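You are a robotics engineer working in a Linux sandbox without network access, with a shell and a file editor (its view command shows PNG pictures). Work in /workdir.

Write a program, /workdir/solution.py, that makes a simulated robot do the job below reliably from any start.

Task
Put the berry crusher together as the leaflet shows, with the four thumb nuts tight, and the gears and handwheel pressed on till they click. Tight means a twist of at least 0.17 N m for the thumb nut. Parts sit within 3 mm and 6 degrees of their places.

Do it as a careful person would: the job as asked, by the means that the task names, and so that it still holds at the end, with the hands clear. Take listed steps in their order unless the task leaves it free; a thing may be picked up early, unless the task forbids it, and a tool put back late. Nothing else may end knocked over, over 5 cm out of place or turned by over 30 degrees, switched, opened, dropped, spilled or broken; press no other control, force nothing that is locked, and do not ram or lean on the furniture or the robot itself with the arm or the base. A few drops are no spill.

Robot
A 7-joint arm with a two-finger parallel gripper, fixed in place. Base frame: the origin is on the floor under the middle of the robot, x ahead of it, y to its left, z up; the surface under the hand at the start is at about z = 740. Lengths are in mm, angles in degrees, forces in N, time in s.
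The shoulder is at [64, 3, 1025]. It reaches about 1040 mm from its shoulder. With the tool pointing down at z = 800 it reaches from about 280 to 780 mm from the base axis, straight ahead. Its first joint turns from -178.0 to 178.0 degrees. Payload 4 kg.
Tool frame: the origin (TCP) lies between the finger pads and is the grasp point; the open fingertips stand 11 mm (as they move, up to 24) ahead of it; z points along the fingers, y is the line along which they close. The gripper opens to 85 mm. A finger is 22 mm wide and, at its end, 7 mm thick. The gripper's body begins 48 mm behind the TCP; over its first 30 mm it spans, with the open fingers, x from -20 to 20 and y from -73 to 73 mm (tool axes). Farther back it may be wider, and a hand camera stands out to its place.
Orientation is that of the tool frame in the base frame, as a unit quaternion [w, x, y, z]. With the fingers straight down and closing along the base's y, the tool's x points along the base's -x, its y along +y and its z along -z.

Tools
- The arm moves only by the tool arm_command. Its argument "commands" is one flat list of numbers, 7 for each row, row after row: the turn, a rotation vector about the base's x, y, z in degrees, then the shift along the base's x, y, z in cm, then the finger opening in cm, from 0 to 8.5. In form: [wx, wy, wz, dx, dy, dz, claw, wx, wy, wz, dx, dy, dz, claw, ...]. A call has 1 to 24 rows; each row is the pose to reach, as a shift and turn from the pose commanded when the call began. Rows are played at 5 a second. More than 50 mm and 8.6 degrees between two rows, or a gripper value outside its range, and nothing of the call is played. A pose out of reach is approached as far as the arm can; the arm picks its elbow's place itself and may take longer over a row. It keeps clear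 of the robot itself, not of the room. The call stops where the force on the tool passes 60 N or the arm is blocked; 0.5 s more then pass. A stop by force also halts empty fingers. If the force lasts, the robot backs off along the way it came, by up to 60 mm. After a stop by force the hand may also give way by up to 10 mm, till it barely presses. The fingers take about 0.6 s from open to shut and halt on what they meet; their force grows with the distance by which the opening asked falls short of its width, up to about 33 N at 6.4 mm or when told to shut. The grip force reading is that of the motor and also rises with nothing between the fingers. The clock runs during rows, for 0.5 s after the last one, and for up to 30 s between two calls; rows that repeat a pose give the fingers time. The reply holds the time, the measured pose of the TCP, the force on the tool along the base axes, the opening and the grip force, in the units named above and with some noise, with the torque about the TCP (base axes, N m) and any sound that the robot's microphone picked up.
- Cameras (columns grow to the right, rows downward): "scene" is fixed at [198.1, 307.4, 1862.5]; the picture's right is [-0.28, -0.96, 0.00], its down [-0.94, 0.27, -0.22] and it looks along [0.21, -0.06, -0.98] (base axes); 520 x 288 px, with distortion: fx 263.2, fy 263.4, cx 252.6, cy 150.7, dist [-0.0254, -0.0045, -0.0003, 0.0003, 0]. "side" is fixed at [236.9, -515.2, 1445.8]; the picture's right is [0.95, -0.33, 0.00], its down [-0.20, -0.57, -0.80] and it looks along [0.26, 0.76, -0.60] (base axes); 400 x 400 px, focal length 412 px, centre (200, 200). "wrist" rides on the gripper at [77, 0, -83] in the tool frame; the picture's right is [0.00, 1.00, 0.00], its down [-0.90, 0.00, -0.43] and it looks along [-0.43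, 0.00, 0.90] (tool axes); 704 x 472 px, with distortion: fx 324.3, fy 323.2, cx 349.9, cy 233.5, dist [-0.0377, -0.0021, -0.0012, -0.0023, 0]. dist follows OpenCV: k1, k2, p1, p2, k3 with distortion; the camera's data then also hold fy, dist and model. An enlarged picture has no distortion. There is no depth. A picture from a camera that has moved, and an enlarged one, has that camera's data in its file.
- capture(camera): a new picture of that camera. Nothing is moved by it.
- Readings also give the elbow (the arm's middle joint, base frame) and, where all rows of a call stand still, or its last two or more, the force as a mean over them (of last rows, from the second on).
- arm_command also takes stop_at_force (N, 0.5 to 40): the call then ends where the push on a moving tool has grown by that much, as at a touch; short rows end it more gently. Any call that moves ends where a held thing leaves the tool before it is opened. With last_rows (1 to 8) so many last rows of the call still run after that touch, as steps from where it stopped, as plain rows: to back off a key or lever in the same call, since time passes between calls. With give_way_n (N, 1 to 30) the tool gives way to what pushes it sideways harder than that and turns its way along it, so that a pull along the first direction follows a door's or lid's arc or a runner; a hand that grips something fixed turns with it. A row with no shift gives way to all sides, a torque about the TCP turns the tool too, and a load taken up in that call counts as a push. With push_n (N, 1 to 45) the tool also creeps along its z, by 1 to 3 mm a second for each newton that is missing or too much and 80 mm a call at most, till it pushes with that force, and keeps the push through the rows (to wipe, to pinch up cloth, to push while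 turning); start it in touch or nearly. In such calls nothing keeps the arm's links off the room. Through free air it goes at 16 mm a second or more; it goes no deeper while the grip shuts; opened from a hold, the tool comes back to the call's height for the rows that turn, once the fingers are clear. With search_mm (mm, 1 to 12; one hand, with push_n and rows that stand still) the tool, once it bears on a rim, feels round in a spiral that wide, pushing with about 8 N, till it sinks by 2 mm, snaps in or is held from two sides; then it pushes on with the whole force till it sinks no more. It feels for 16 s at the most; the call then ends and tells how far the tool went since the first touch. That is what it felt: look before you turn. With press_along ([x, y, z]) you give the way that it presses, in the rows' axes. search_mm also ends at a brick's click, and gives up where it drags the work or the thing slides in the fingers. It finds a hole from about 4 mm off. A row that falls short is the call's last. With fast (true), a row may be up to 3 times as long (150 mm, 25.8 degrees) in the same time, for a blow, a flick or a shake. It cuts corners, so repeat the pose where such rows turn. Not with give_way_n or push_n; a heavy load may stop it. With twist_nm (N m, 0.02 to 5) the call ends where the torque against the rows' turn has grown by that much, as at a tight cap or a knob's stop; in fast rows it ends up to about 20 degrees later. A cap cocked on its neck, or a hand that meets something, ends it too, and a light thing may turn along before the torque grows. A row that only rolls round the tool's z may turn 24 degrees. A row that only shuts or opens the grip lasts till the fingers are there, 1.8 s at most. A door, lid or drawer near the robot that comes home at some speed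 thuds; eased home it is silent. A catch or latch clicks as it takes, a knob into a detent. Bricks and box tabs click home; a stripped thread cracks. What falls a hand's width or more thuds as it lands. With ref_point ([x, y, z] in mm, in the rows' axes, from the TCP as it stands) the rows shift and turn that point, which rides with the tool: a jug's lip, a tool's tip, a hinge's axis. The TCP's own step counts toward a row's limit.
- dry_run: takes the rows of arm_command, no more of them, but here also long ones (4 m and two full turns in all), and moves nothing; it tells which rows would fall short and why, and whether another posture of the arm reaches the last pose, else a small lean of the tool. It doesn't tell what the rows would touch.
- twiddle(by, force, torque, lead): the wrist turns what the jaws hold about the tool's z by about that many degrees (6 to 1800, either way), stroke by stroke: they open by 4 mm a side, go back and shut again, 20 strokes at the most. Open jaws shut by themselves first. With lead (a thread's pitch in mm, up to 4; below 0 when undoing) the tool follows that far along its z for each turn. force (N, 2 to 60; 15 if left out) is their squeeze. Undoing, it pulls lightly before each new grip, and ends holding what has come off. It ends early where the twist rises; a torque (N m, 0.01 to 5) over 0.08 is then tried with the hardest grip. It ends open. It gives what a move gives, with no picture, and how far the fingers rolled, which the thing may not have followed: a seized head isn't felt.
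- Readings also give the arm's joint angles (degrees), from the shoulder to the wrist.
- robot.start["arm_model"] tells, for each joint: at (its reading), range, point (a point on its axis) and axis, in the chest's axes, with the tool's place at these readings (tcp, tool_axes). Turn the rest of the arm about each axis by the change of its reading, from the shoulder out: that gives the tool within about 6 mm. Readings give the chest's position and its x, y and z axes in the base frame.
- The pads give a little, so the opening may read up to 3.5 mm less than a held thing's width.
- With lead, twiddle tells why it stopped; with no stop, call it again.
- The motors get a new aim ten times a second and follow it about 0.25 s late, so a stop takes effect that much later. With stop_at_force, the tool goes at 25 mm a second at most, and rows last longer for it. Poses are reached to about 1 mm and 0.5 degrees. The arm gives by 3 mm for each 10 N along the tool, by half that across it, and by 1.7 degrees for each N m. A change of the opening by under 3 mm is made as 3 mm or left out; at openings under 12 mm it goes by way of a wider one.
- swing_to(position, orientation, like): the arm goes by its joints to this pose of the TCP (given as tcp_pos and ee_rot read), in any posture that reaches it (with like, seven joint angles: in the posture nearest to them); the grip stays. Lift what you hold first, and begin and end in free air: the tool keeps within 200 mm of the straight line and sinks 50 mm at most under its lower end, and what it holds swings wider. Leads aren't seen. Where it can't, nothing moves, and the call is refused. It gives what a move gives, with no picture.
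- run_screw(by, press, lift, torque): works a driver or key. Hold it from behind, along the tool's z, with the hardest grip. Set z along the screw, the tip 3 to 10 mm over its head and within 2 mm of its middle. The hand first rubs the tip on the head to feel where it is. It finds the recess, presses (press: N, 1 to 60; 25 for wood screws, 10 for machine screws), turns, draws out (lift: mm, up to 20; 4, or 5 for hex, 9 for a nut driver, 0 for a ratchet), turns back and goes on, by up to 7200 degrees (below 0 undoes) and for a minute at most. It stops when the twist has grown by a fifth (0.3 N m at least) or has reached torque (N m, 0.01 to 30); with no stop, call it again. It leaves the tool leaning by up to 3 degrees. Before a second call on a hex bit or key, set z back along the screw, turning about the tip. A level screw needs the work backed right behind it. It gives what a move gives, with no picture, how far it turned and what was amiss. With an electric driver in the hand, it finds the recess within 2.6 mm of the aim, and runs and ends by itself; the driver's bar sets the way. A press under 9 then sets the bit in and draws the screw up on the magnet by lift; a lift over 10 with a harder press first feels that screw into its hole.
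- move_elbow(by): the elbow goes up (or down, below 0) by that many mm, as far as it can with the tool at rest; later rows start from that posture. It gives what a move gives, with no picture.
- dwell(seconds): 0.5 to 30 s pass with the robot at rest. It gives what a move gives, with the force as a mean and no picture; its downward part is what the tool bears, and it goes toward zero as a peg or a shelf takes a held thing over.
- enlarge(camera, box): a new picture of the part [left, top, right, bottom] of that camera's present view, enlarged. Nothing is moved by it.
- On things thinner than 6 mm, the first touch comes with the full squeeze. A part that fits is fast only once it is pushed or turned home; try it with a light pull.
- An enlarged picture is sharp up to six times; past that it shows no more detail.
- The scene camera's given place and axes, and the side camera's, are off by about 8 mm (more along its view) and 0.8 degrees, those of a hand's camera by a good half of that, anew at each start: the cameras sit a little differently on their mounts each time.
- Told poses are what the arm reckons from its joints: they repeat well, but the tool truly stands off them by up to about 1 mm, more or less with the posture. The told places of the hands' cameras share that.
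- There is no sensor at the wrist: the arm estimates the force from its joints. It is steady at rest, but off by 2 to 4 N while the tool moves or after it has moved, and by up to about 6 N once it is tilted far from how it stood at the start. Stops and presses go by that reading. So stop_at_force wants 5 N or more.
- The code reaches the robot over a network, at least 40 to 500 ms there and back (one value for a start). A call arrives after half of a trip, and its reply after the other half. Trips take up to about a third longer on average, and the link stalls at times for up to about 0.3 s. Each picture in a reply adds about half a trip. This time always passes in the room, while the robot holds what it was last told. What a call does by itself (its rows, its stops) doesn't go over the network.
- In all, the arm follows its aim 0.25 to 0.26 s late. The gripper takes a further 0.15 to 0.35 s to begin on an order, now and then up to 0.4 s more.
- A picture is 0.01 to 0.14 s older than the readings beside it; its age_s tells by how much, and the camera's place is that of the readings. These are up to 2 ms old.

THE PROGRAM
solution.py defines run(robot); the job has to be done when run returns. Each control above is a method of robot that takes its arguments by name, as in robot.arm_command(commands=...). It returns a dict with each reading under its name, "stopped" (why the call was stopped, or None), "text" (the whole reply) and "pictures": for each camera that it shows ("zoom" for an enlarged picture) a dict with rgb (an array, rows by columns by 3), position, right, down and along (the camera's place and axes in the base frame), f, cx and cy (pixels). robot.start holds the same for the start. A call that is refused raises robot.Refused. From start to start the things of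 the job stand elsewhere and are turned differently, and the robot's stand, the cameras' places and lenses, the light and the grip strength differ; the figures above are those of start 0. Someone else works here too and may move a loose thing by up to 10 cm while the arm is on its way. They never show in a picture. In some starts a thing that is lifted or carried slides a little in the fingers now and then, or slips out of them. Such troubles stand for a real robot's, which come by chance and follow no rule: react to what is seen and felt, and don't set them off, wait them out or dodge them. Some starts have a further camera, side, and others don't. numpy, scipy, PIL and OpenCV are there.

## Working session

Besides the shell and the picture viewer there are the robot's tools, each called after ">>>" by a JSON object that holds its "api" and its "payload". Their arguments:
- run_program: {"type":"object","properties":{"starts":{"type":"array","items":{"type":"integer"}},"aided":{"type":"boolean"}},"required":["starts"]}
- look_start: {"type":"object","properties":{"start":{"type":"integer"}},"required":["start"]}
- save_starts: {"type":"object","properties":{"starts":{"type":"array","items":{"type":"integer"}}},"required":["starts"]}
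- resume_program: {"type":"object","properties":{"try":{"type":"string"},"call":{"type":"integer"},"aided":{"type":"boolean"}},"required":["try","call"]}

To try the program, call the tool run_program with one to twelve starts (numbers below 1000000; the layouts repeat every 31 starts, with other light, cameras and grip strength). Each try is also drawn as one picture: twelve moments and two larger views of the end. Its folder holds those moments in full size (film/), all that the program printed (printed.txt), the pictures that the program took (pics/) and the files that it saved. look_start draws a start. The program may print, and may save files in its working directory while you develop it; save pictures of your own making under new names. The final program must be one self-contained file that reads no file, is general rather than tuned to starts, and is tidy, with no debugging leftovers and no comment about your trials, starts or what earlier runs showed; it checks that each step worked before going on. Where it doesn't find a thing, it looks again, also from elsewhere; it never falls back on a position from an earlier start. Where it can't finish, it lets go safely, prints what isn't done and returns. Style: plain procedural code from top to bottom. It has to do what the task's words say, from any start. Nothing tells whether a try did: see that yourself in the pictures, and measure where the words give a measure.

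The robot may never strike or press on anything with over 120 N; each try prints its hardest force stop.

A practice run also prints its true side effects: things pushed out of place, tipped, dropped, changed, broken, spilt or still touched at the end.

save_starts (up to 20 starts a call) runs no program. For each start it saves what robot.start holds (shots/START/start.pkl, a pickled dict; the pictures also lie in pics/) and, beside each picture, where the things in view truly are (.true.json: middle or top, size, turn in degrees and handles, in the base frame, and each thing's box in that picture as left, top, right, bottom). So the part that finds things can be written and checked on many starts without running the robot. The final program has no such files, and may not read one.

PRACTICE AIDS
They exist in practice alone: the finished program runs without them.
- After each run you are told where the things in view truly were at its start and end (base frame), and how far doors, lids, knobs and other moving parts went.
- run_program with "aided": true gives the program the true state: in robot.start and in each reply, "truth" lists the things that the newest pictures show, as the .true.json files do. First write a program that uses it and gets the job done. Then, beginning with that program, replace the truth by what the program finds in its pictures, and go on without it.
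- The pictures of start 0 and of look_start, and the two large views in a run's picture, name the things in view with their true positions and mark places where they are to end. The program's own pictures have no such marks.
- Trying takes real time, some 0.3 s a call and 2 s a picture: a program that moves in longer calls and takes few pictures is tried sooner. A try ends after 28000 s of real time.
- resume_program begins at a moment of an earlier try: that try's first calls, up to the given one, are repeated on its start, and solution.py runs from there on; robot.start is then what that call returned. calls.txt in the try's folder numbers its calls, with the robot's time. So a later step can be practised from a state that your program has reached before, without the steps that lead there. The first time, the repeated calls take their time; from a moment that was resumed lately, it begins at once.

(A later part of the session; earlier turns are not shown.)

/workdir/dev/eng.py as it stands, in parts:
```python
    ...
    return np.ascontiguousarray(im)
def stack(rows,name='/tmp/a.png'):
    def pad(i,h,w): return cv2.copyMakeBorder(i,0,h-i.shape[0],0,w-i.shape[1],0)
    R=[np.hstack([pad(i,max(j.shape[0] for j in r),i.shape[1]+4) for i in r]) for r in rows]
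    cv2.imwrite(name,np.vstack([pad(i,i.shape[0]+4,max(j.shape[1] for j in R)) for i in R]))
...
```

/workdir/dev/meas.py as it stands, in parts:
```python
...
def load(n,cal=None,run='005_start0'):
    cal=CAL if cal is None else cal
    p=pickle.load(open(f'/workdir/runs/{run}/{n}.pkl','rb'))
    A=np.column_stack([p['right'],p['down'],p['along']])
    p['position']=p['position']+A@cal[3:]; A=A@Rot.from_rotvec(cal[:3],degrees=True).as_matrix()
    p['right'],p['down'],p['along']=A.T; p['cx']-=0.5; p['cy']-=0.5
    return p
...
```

```bash
cd /workdir; for d in runs/012*; do echo "#### $d"; grep -E 'TROUBLE|HELD|END|ASIDE|>>|checkpoint (bars|guards|rollers|bearings)' $d/log.txt | cut -c1-150 | head -20; done
```

```text
#### runs/012_start1
   >> 92 arm_command stopped in row 3: the force on the tool changed by as much as was asked; the commanded pose now lies on the row's line, as far al
ASIDE bearing
TROUBLE the bearing is not where it was
ASIDE bearing
TROUBLE the bearing is not where it was
ASIDE bearing
TROUBLE the bearing is not where it was
ASIDE bearing
TROUBLE the bearing is not where it was
ASIDE bearing
TROUBLE the bearing is not where it was
== checkpoint bearings call 207 t 343.2 j [89.0, 46.0, 20.0, 81.0, -18.0, 56.0, -18.0]
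   >> 235 arm_command stopped in row 4: the force on the tool changed by as much as was asked; the commanded pose now lies on the row's line, as far a
   >> 263 arm_command stopped in row 4: the force on the tool changed by as much as was asked; the commanded pose now lies on the row's line, as far a
== checkpoint rollers call 267 t 420.8 j [16.0, 36.0, 18.0, 138.0, -110.0, 64.0, 65.0]
   >> 288 arm_command stopped in row 6: the force on the tool changed by as much as was asked; the commanded pose now lies on the row's line, as far a
== checkpoint guards call 316 t 499.4 j [39.0, 31.0, 5.0, 90.0, -2.0, 59.0, 100.0]
   >> 345 arm_command stopped in row 8: the force on the tool changed by as much as was asked; the commanded pose now lies on the row's line, as far a
   >> 368 arm_command stopped in row 11: the force on the tool changed by as much as was asked; the commanded pose now lies on the row's line, as far 
== checkpoint bars call 372 t 578.3 j [42.0, 28.0, 23.0, 98.0, -23.0, 45.0, 37.0]
#### runs/012_start2
== checkpoint bearings call 176 t 361.6 j [41.0, 67.0, 50.0, 37.0, -32.0, 107.0, -147.0]
== checkpoint rollers call 227 t 446.9 j [13.0, 39.0, 14.0, 139.0, -123.0, 61.0, 76.0]
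== checkpoint guards call 281 t 553.6 j [32.0, 32.0, 3.0, 87.0, -2.0, 61.0, 106.0]
== checkpoint bars call 327 t 634.0 j [33.0, 35.0, 18.0, 84.0, -17.0, 56.0, 36.0]
#### runs/012_start3
== checkpoint bearings call 178 t 281.5 j [36.0, 43.0, 1.0, 74.0, 1.0, 72.0, 10.0]
== checkpoint rollers call 225 t 346.0 j [35.0, 28.0, -2.0, 143.0, 8.0, -36.0, 90.0]
   >> 270 arm_command stopped in row 8: the force on the tool changed by as much as was asked; the commanded pose now lies on the row's line, as far a
== checkpoint guards call 274 t 421.5 j [60.0, 32.0, 34.0, 91.0, -24.0, 65.0, -64.0]
== checkpoint bars call 321 t 489.5 j [44.0, 37.0, 16.0, 79.0, -10.0, 65.0, 18.0]
#### runs/012_start4
== checkpoint bearings call 177 t 313.9 j [36.0, 40.0, 21.0, 81.0, -15.0, 62.0, 33.0]
== checkpoint rollers call 223 t 381.8 j [19.0, 40.0, 22.0, 139.0, -121.0, 66.0, 72.0]
== checkpoint guards call 273 t 470.2 j [58.0, 38.0, 47.0, 89.0, -30.0, 66.0, -50.0]
== checkpoint bars call 328 t 556.0 j [32.0, 35.0, 16.0, 84.0, -14.0, 56.0, 32.0]
#### runs/012_start7
== checkpoint bearings call 159 t 269.3 j [13.0, 55.0, 9.0, 50.0, -10.0, 91.0, -6.0]
== checkpoint rollers call 209 t 338.7 j [83.0, 56.0, 60.0, 130.0, -7.0, -19.0, -141.0]
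   >> 230 arm_command stopped in row 6: the force on the tool changed by as much as was asked; the commanded pose now lies on the row's line, as far a
   >> 255 arm_command stopped in row 6: the force on the tool changed by as much as was asked; the commanded pose now lies on the row's line, as far a
== checkpoint guards call 259 t 419.2 j [27.0, 37.0, 16.0, 77.0, -13.0, 68.0, -99.0]
== checkpoint bars call 305 t 487.2 j [13.0, 29.0, -1.0, 96.0, 8.0, 38.0, -20.0]
#### runs/012_start9
== checkpoint bearings call 173 t 262.3 j [30.0, 38.0, 1.0, 83.0, -1.0, 59.0, 17.0]
   >> 215 arm_command stopped in row 5: the force on the tool changed by as much as was asked; the commanded pose now lies on the row's line, as far a
== checkpoint rollers call 219 t 318.4 j [2.0, 36.0, -2.0, 137.0, -117.0, 52.0, 73.0]
   >> 285 arm_command stopped in row 6: the force on the tool changed by as much as was asked; the commanded pose now lies on the row's line, as far a
== checkpoint guards call 289 t 411.0 j [54.0, 32.0, 30.0, 88.0, -16.0, 65.0, -66.0]
   >> 318 arm_command stopped in row 4: the force on the tool changed by as much as was asked; the commanded pose now lies on the row's line, as far a
   >> 345 arm_command stopped in row 11: the force on the tool changed by as much as was asked; the commanded pose now lies on the row's line, as far 
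== checkpoint bars call 349 t 488.3 j [32.0, 38.0, 5.0, 74.0, -3.0, 69.0, 18.0]
```

```bash
cd /workdir; f(){ grep -v '   view' runs/012_start$1/log.txt | awk -v a="$2" -v n=$3 '/^PLAN/{c++} c==a' | cut -c1-170; }; echo S1; f 1 2; echo S3; f 3 9; echo S7; f 7 8; echo S9; f 9 7
```

```text
S1
PLAN bearing 0 36.8 0.0 [[0.0, -0.0, -1.0], [-68.0, 21.5, 97.43]]
  refit bearing [-0.19, 0.22, 0.04] -0.09 z 0.04 met 0.83
  refit bearing [0.13, -0.29, 0.05] -0.07 z 0.09 met 0.86
  refit bearing [-0.0, -0.23, 0.58] -0.11 z 0.68 met 0.85
  closed 20.8 [0.2, -1.4, 1.9] off [-0.7, -0.76, -0.21]
  grip [0.0, -0.0, -0.0] [-0.2, 0.7, 0.1] 0.84 | [0.1, -0.0, -0.1] [-0.1, 0.7, 0.1] 0.85 |
  lifted 20.8 [0.2, -0.9, -2.0] [0.25, -0.07, -0.11]
  grip [0.2, -0.0, 0.2] [0.1, -0.6, 0.0] 0.79 | [0.3, -0.1, 0.2] [0.1, -0.9, 0.1] 0.81 |
  frame [0.29, 0.57, 0.3] -0.03 0.69
  grip [-0.2, -0.0, -0.1] [-0.1, 0.1, -0.2] 0.81 | [-0.4, -0.1, 0.1] [-0.1, -0.1, -0.3] 0.81 |
  frame [0.26, 0.46, 0.39] -0.02 0.7
    creep 10 [0.19, 0.94, 0.0]
    creep 7 [1.19, 0.74, 0.0]
    creep 3 [-0.41, -0.16, 0.0]
    creep 0 [0.49, 0.64, 0.0]
    creep 10 [-0.41, 0.24, 0.0]
    creep 7 [-0.41, 0.24, 0.0]
    creep 3 [0.59, -0.06, 0.0]
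    creep 0 [-0.11, -0.36, 0.0]
   >> 92 arm_command stopped in row 3: the force on the tool changed by as much as was asked; the commanded pose now lies on the row's line, as far along as the tool got
  lowered 0 [-0.11, 0.83, 29.28] [0.9, -0.9, -0.2]
  grip [0.2, 0.1, 0.1] [0.0, 0.2, -0.1] 0.47 | [0.8, 0.1, 2.0] [-0.1, 0.7, 0.1] 0.73 |
  frame [0.18, 0.44, -0.03] -0.02 0.67
  SEAT bearing [0.73, -1.06, 2.41] [0.43, -0.35, 0.42] 0.43
S3
PLAN guard 0 25.8 0.0 [[-0.0, -0.0, -1.0], [0.0, -47.8, 131.79]]
  refit guard [-0.16, -0.11, -0.07] -0.25 z -0.07 met 0.99
  refit guard [-0.04, -0.21, -0.13] -0.06 z -0.2 met 0.91
  refit guard [0.07, -0.03, 0.03] -0.09 z -0.17 met 0.9
  closed 6.1 [-1.9, 1.1, 2.0] off [-0.23, -0.66, 0.86]
  grip [-0.2, -0.1, -0.0] [0.3, 0.4, 0.1] 0.83 | [-0.3, -0.0, 0.2] [0.2, 0.3, -0.0] 0.84 |
  lifted 6.1 [-0.6, 0.3, -0.3] [-0.04, 0.07, -0.01]
  grip [0.2, 0.5, 0.1] [0.0, 0.7, 0.1] 0.76 | [0.4, 0.4, 6.2] [-0.1, 3.9, 0.1] 0.96 |
  frame [0.07, -0.21, 0.19] 0.07 0.74
  grip [-0.0, 0.1, -0.0] [0.0, -0.2, -0.1] 0.93 | [-0.1, 0.1, -1.7] [0.0, -2.2, -0.2] 0.9 |
  frame [0.15, -0.2, 0.13] 0.07 0.75
    creep 10 [-0.4, -0.41, 0.0]
    creep 7 [-0.2, -0.11, 0.0]
    creep 3 [-0.5, -0.41, 0.0]
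    creep 0 [0.1, 0.49, 0.0]
   >> 270 arm_command stopped in row 8: the force on the tool changed by as much as was asked; the commanded pose now lies on the row's line, as far along as the tool got
  lowered 15 [0.2, 0.07, 16.24] [-1.1, 1.6, 1.4]
  grip [0.0, -0.6, -0.1] [0.2, 0.0, 0.0] 0.93 | [2.6, -0.4, -4.5] [-0.0, -1.2, -0.1] 0.88 |
  frame [0.12, -0.22, 0.05] 0.02 0.67
  SEAT guard [-2.26, 0.27, 0.47] [0.24, 0.17, -0.71] 0.72
== checkpoint guards call 274 t 421.5 j [60.0, 32.0, 34.0, 91.0, -24.0, 65.0, -64.0]
S7
PLAN guard 0 25.8 0.0 [[0.0, -0.0, -1.0], [-0.0, 47.8, 131.79]]
  refit guard [-0.05, -1.14, -0.19] -0.07 z -0.19 met 1.0
  refit guard [0.07, -0.04, -0.39] 0.05 z -0.58 met 0.99
  refit guard [-0.09, -0.2, -0.04] -0.12 z -0.62 met 0.93
  closed 6.1 [1.1, 0.0, 0.3] off [-1.44, -0.38, 1.0]
  grip [-0.0, -0.0, -0.3] [-0.0, 0.1, 0.1] 0.93 | [0.1, 0.0, -0.5] [0.0, 0.2, 0.1] 0.94 |
  lifted 6.1 [2.1, -0.5, 0.7] [0.07, 0.18, 0.01]
  grip [-0.1, 0.2, -0.1] [0.0, -0.0, -0.4] 0.94 | [0.4, 0.2, -1.7] [0.0, 1.0, -0.4] 0.97 |
  frame [0.2, -0.09, 0.35] -0.01 0.74
  grip [0.0, 0.1, -0.1] [0.0, 0.2, 0.1] 0.94 | [4.5, 0.1, 2.1] [-0.0, -4.9, 0.1] 0.94 |
  frame [0.24, 0.01, 0.25] -0.01 0.74
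    creep 10 [-0.26, -1.11, 0.0]
    creep 7 [-0.36, -1.01, 0.0]
    creep 3 [-0.66, 0.29, 0.0]
    creep 0 [0.44, 0.19, 0.0]
   >> 230 arm_command stopped in row 6: the force on the tool changed by as much as was asked; the commanded pose now lies on the row's line, as far along as the tool got
  lowered 21 [-0.41, -0.14, 17.54] [1.2, 0.8, 0.9]
  grip [0.1, 0.0, -0.1] [-0.0, 0.3, -0.0] 0.93 | [1.3, 0.0, -1.2] [0.0, 0.5, -0.0] 0.96 |
  frame [0.13, 0.07, 0.31] 0.01 0.73
  SEAT guard [-1.11, -1.22, -1.12] [-0.01, 0.36, -0.02] 1.0
S9
PLAN red roller 16 55 1.97 [[-0.28, 0.79, -0.55], [9.97, -32.83, 97.43]]
  refit red roller [1.15, 0.22, 0.6] 0.41 z 0.6 met 0.62
  refit red roller [-0.1, -0.27, 0.73] 0.0 z 1.33 met 0.66
  refit red roller [0.18, -0.13, 0.48] -0.02 z 1.81 met 0.67
  closed 38.4 [-1.5, -1.1, 1.3] off [-0.32, -0.6, 0.27]
  grip [0.1, -0.3, 0.1] [0.0, 0.2, -0.0] 0.64 | [0.2, -0.3, 0.2] [0.0, 0.2, -0.0] 0.64 |
  lifted 38.4 [-1.6, 0.2, -4.0] [-0.2, -0.28, -0.16]
  grip [-0.1, -0.1, 0.0] [0.0, 0.1, 0.1] 0.63 | [-0.3, -0.2, 0.3] [0.0, -0.2, 0.1] 0.64 |
  frame [0.02, 0.14, 0.15] 0.01 0.77
  grip [-0.2, -0.0, -0.0] [0.0, -0.3, 0.0] 0.62 | [-0.4, -0.0, 0.0] [0.0, -0.8, 0.1] 0.62 |
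  frame [0.01, 0.18, 0.12] 0.03 0.71
    creep 10 [-0.71, 0.93, 0.0]
    creep 7 [-0.61, 0.63, 0.0]
    creep 3 [0.39, 0.23, 0.0]
    creep 0 [-0.11, 0.53, 0.0]
   >> 215 arm_command stopped in row 5: the force on the tool changed by as much as was asked; the commanded pose now lies on the row's line, as far along as the tool got
  lowered 0 [1.02, -1.29, 17.59] [-4.7, -2.1, -1.4]
  grip [0.2, 0.3, 0.1] [-0.1, -1.8, -0.3] 0.4 | [0.3, -0.1, 0.1] [0.0, -5.6, 0.1] 0.65 |
  frame [-0.09, 0.6, 0.28] 0.01 0.67
  SEAT red roller [-2.77, -1.05, 0.39] [0.02, 0.78, 0.09] 0.28
== checkpoint rollers call 219 t 318.4 j [2.0, 36.0, -2.0, 137.0, -117.0, 52.0, 73.0]
```

```bash
cd /workdir; g(){ awk -v a="$2" '/^PLAN/{c++} c==a && /^   view/{printf "%s ", $2}' runs/012_start$1/log.txt; echo; }; g 1 2; g 3 9; g 7 8; g 9 7; g 1 3;  cat > dev/crop.py <<'EOF'
import sys,cv2,numpy as np
# crop.py cols x0,y0,x1,y1 (in 704-px units) scale files...
cols=int(sys.argv[1]); x0,y0,x1,y1=[2*int(a) for a in sys.argv[2].split(',')]; s=float(sys.argv[3])/2; ims=[]
for f in sys.argv[4:]:
    i=cv2.imread(f)
    if i is None: continue
    i=cv2.resize(i[y0:y1,x0:x1],None,fx=s,fy=s,interpolation=cv2.INTER_AREA); cv2.putText(i,'/'.join(f.split('/')[-2:])[:-4],(3,14),0,0.45,(0,255,255),1); ims.append(i)
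while len(ims)%cols: ims.append(ims[0]*0)
cv2.imwrite('/tmp/a.png',np.vstack([np.hstack(ims[i:i+cols]) for i in range(0,len(ims),cols)]))
EOF
```

```text
28 29 30 31 32 33 34 35 
84 85 86 87 88 89 90 91 
76 77 78 79 80 81 82 83 
68 69 70 71 72 73 74 75 
36 37 38 39 40 41 42 43 
```

```bash
cd /workdir; python3 dev/crop.py 3 100,80,600,400 1.1 runs/012_start1/s03[345].jpg runs/012_start3/s0{89,90,91}.jpg runs/012_start7/s08[123].jpg runs/012_start9/s07[345].jpg
```

```text
(no output)
```

View /tmp/a.png

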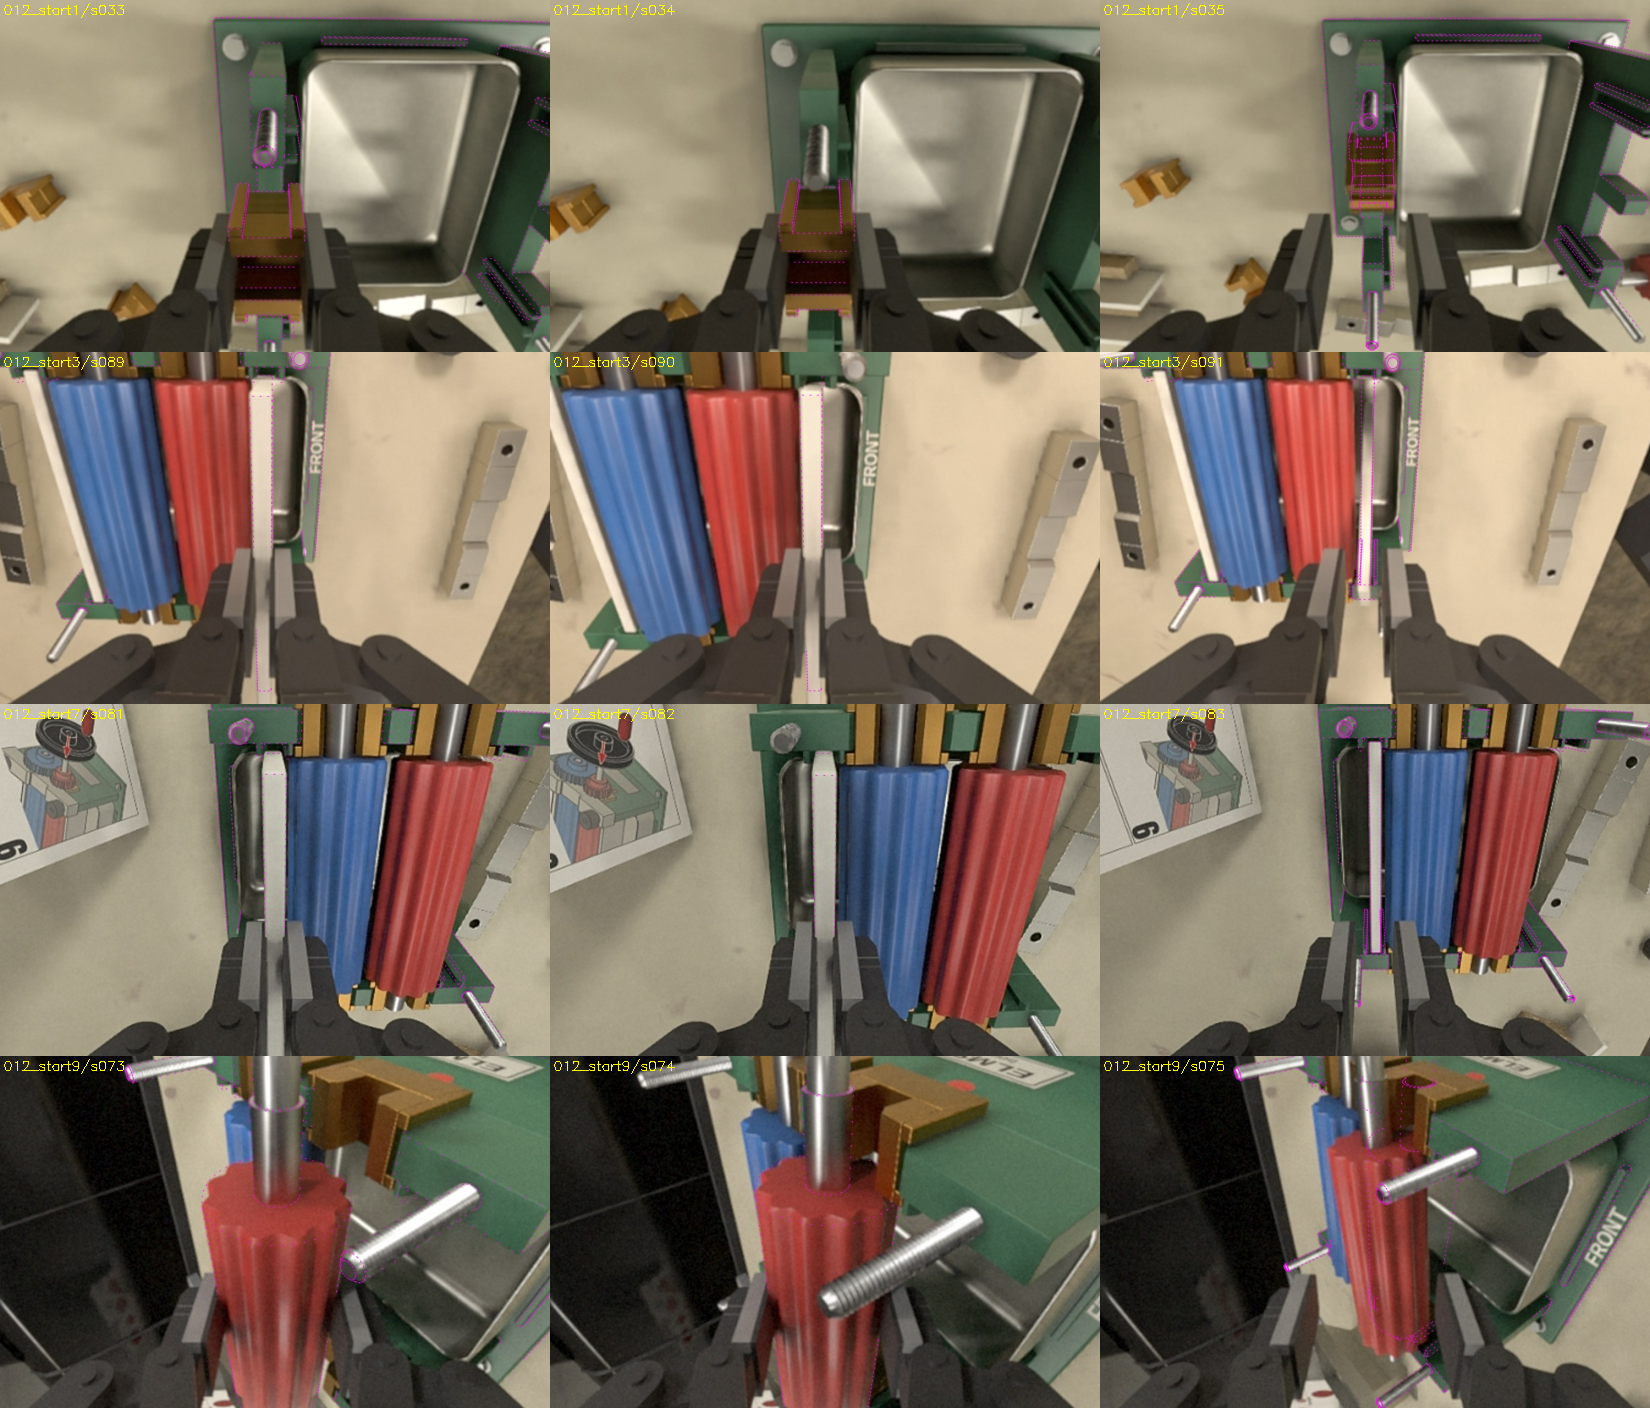

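```bash
cd /workdir; cat > dev/raw.py <<'EOF'
# raw.py cols x0,y0,x1,y1 scale run:n,n,n ...
import sys,cv2,numpy as np,pickle,glob
cols=int(sys.argv[1]); x0,y0,x1,y1=map(int,sys.argv[2].split(',')); s=float(sys.argv[3]); ims=[]
for a in sys.argv[4:]:
    run,ns=a.split(':')
    for n in ns.split(','):
        d=pickle.load(open(sorted(glob.glob(f'/workdir/runs/{run}*/v{int(n):03d}.pkl'),key=len)[0],'rb')); i=cv2.imdecode(d['png'],1)[y0:y1,x0:x1,::-1]
        i=cv2.resize((255*(i/255.)**0.75).astype(np.uint8),None,fx=s,fy=s,interpolation=cv2.INTER_CUBIC if s>1 else cv2.INTER_AREA); cv2.putText(i,f'{run}:{n}',(3,14),0,0.45,(0,255,255),1); ims.append(i)
while len(ims)%cols: ims.append(ims[0]*0)
cv2.imwrite('/tmp/a.png',np.vstack([np.hstack(ims[i:i+cols]) for i in range(0,len(ims),cols)]))
EOF
python3 dev/raw.py 8 300,60,400,472 2 012_start3:86,87,88,89,90 012_start7:79,80,82
```

```text
(no output)
```

View /tmp/a.png

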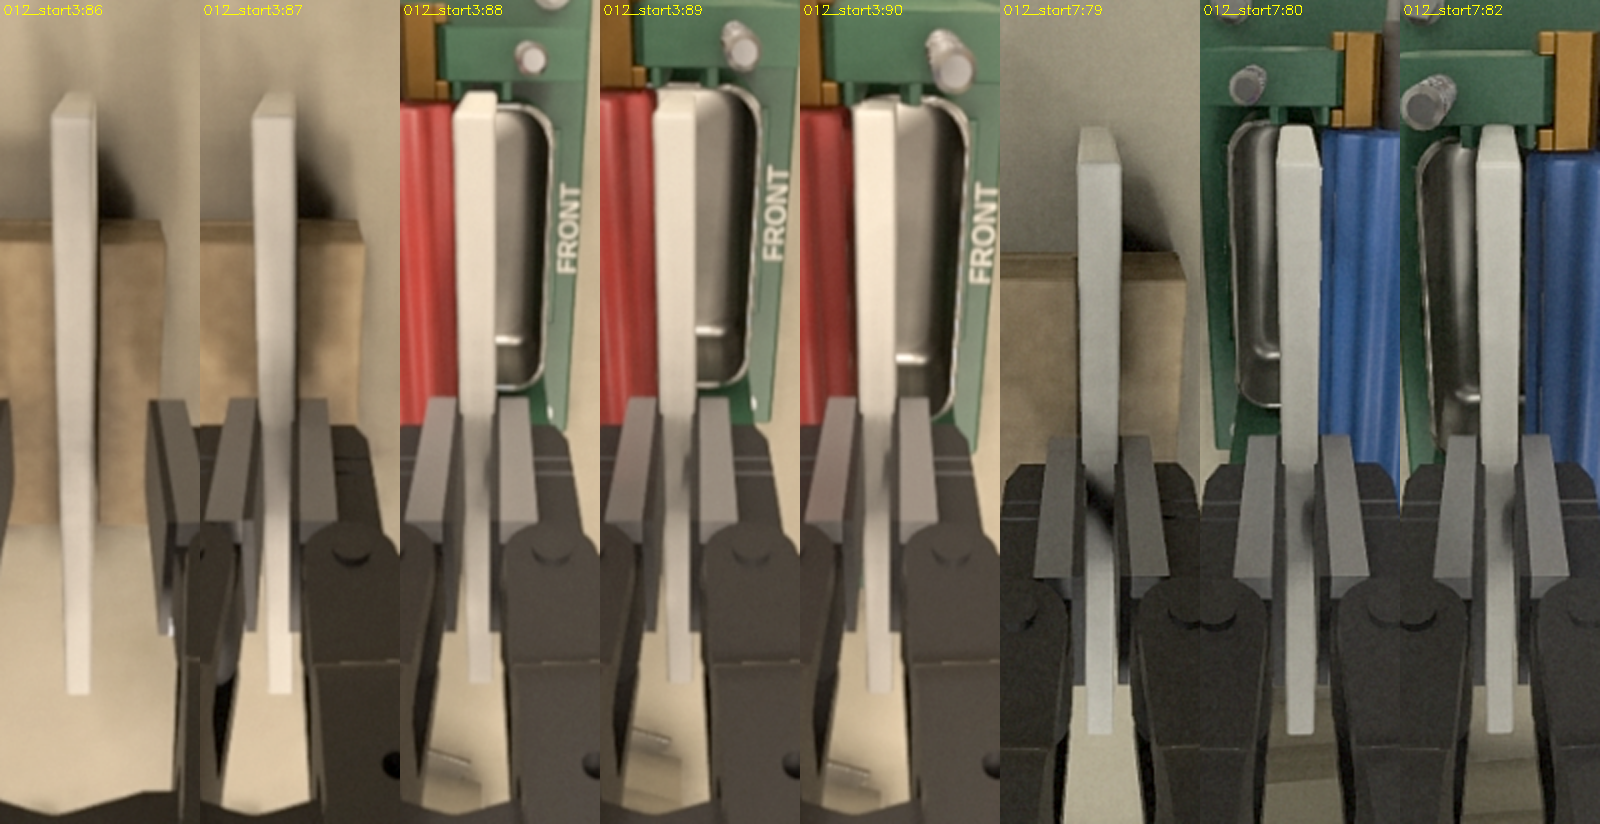

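```bash
cd /workdir && wc -l src/*.py dev/*.py && ls runs | tail -20
```

```text
    82 src/10_geom.py
    96 src/20_solids.py
   181 src/30_vision.py
    94 src/40_parts.py
   157 src/50_motion.py
   197 src/60_find.py
   153 src/65_detect.py
   186 src/70_plan.py
   123 src/75_handle.py
    95 src/80_steps.py
   134 dev/b1.py
    48 dev/ba0.py
    65 dev/base0.py
     9 dev/crop.py
     4 dev/d1.py
    22 dev/d2.py
    26 dev/d3.py
    10 dev/d4.py
    50 dev/debug.py
    75 dev/eng.py
    44 dev/kin0.py
    21 dev/m_frame.py
    17 dev/m_frame2.py
     9 dev/m_gear.py
    14 dev/m_grip.py
    16 dev/m_leaf.py
    18 dev/m_pan.py
    31 dev/m_parts.py
    24 dev/m_parts2.py
    11 dev/m_parts3.py
    14 dev/m_tip.py
    33 dev/meas.py
    11 dev/mont.py
    32 dev/p1.py
    10 dev/raw.py
    18 dev/t1.py
    12 dev/t2.py
    14 dev/t3.py
     8 dev/t_survey.py
  2164 total
007_start10
007_start12
007_start2
007_start3
007_start4
007_start5
007_start6
007_start7
007_start8
007_start9
008_start0
009_start0
010_start0
011_start0
012_start1
012_start2
012_start3
012_start4
012_start7
012_start9
```

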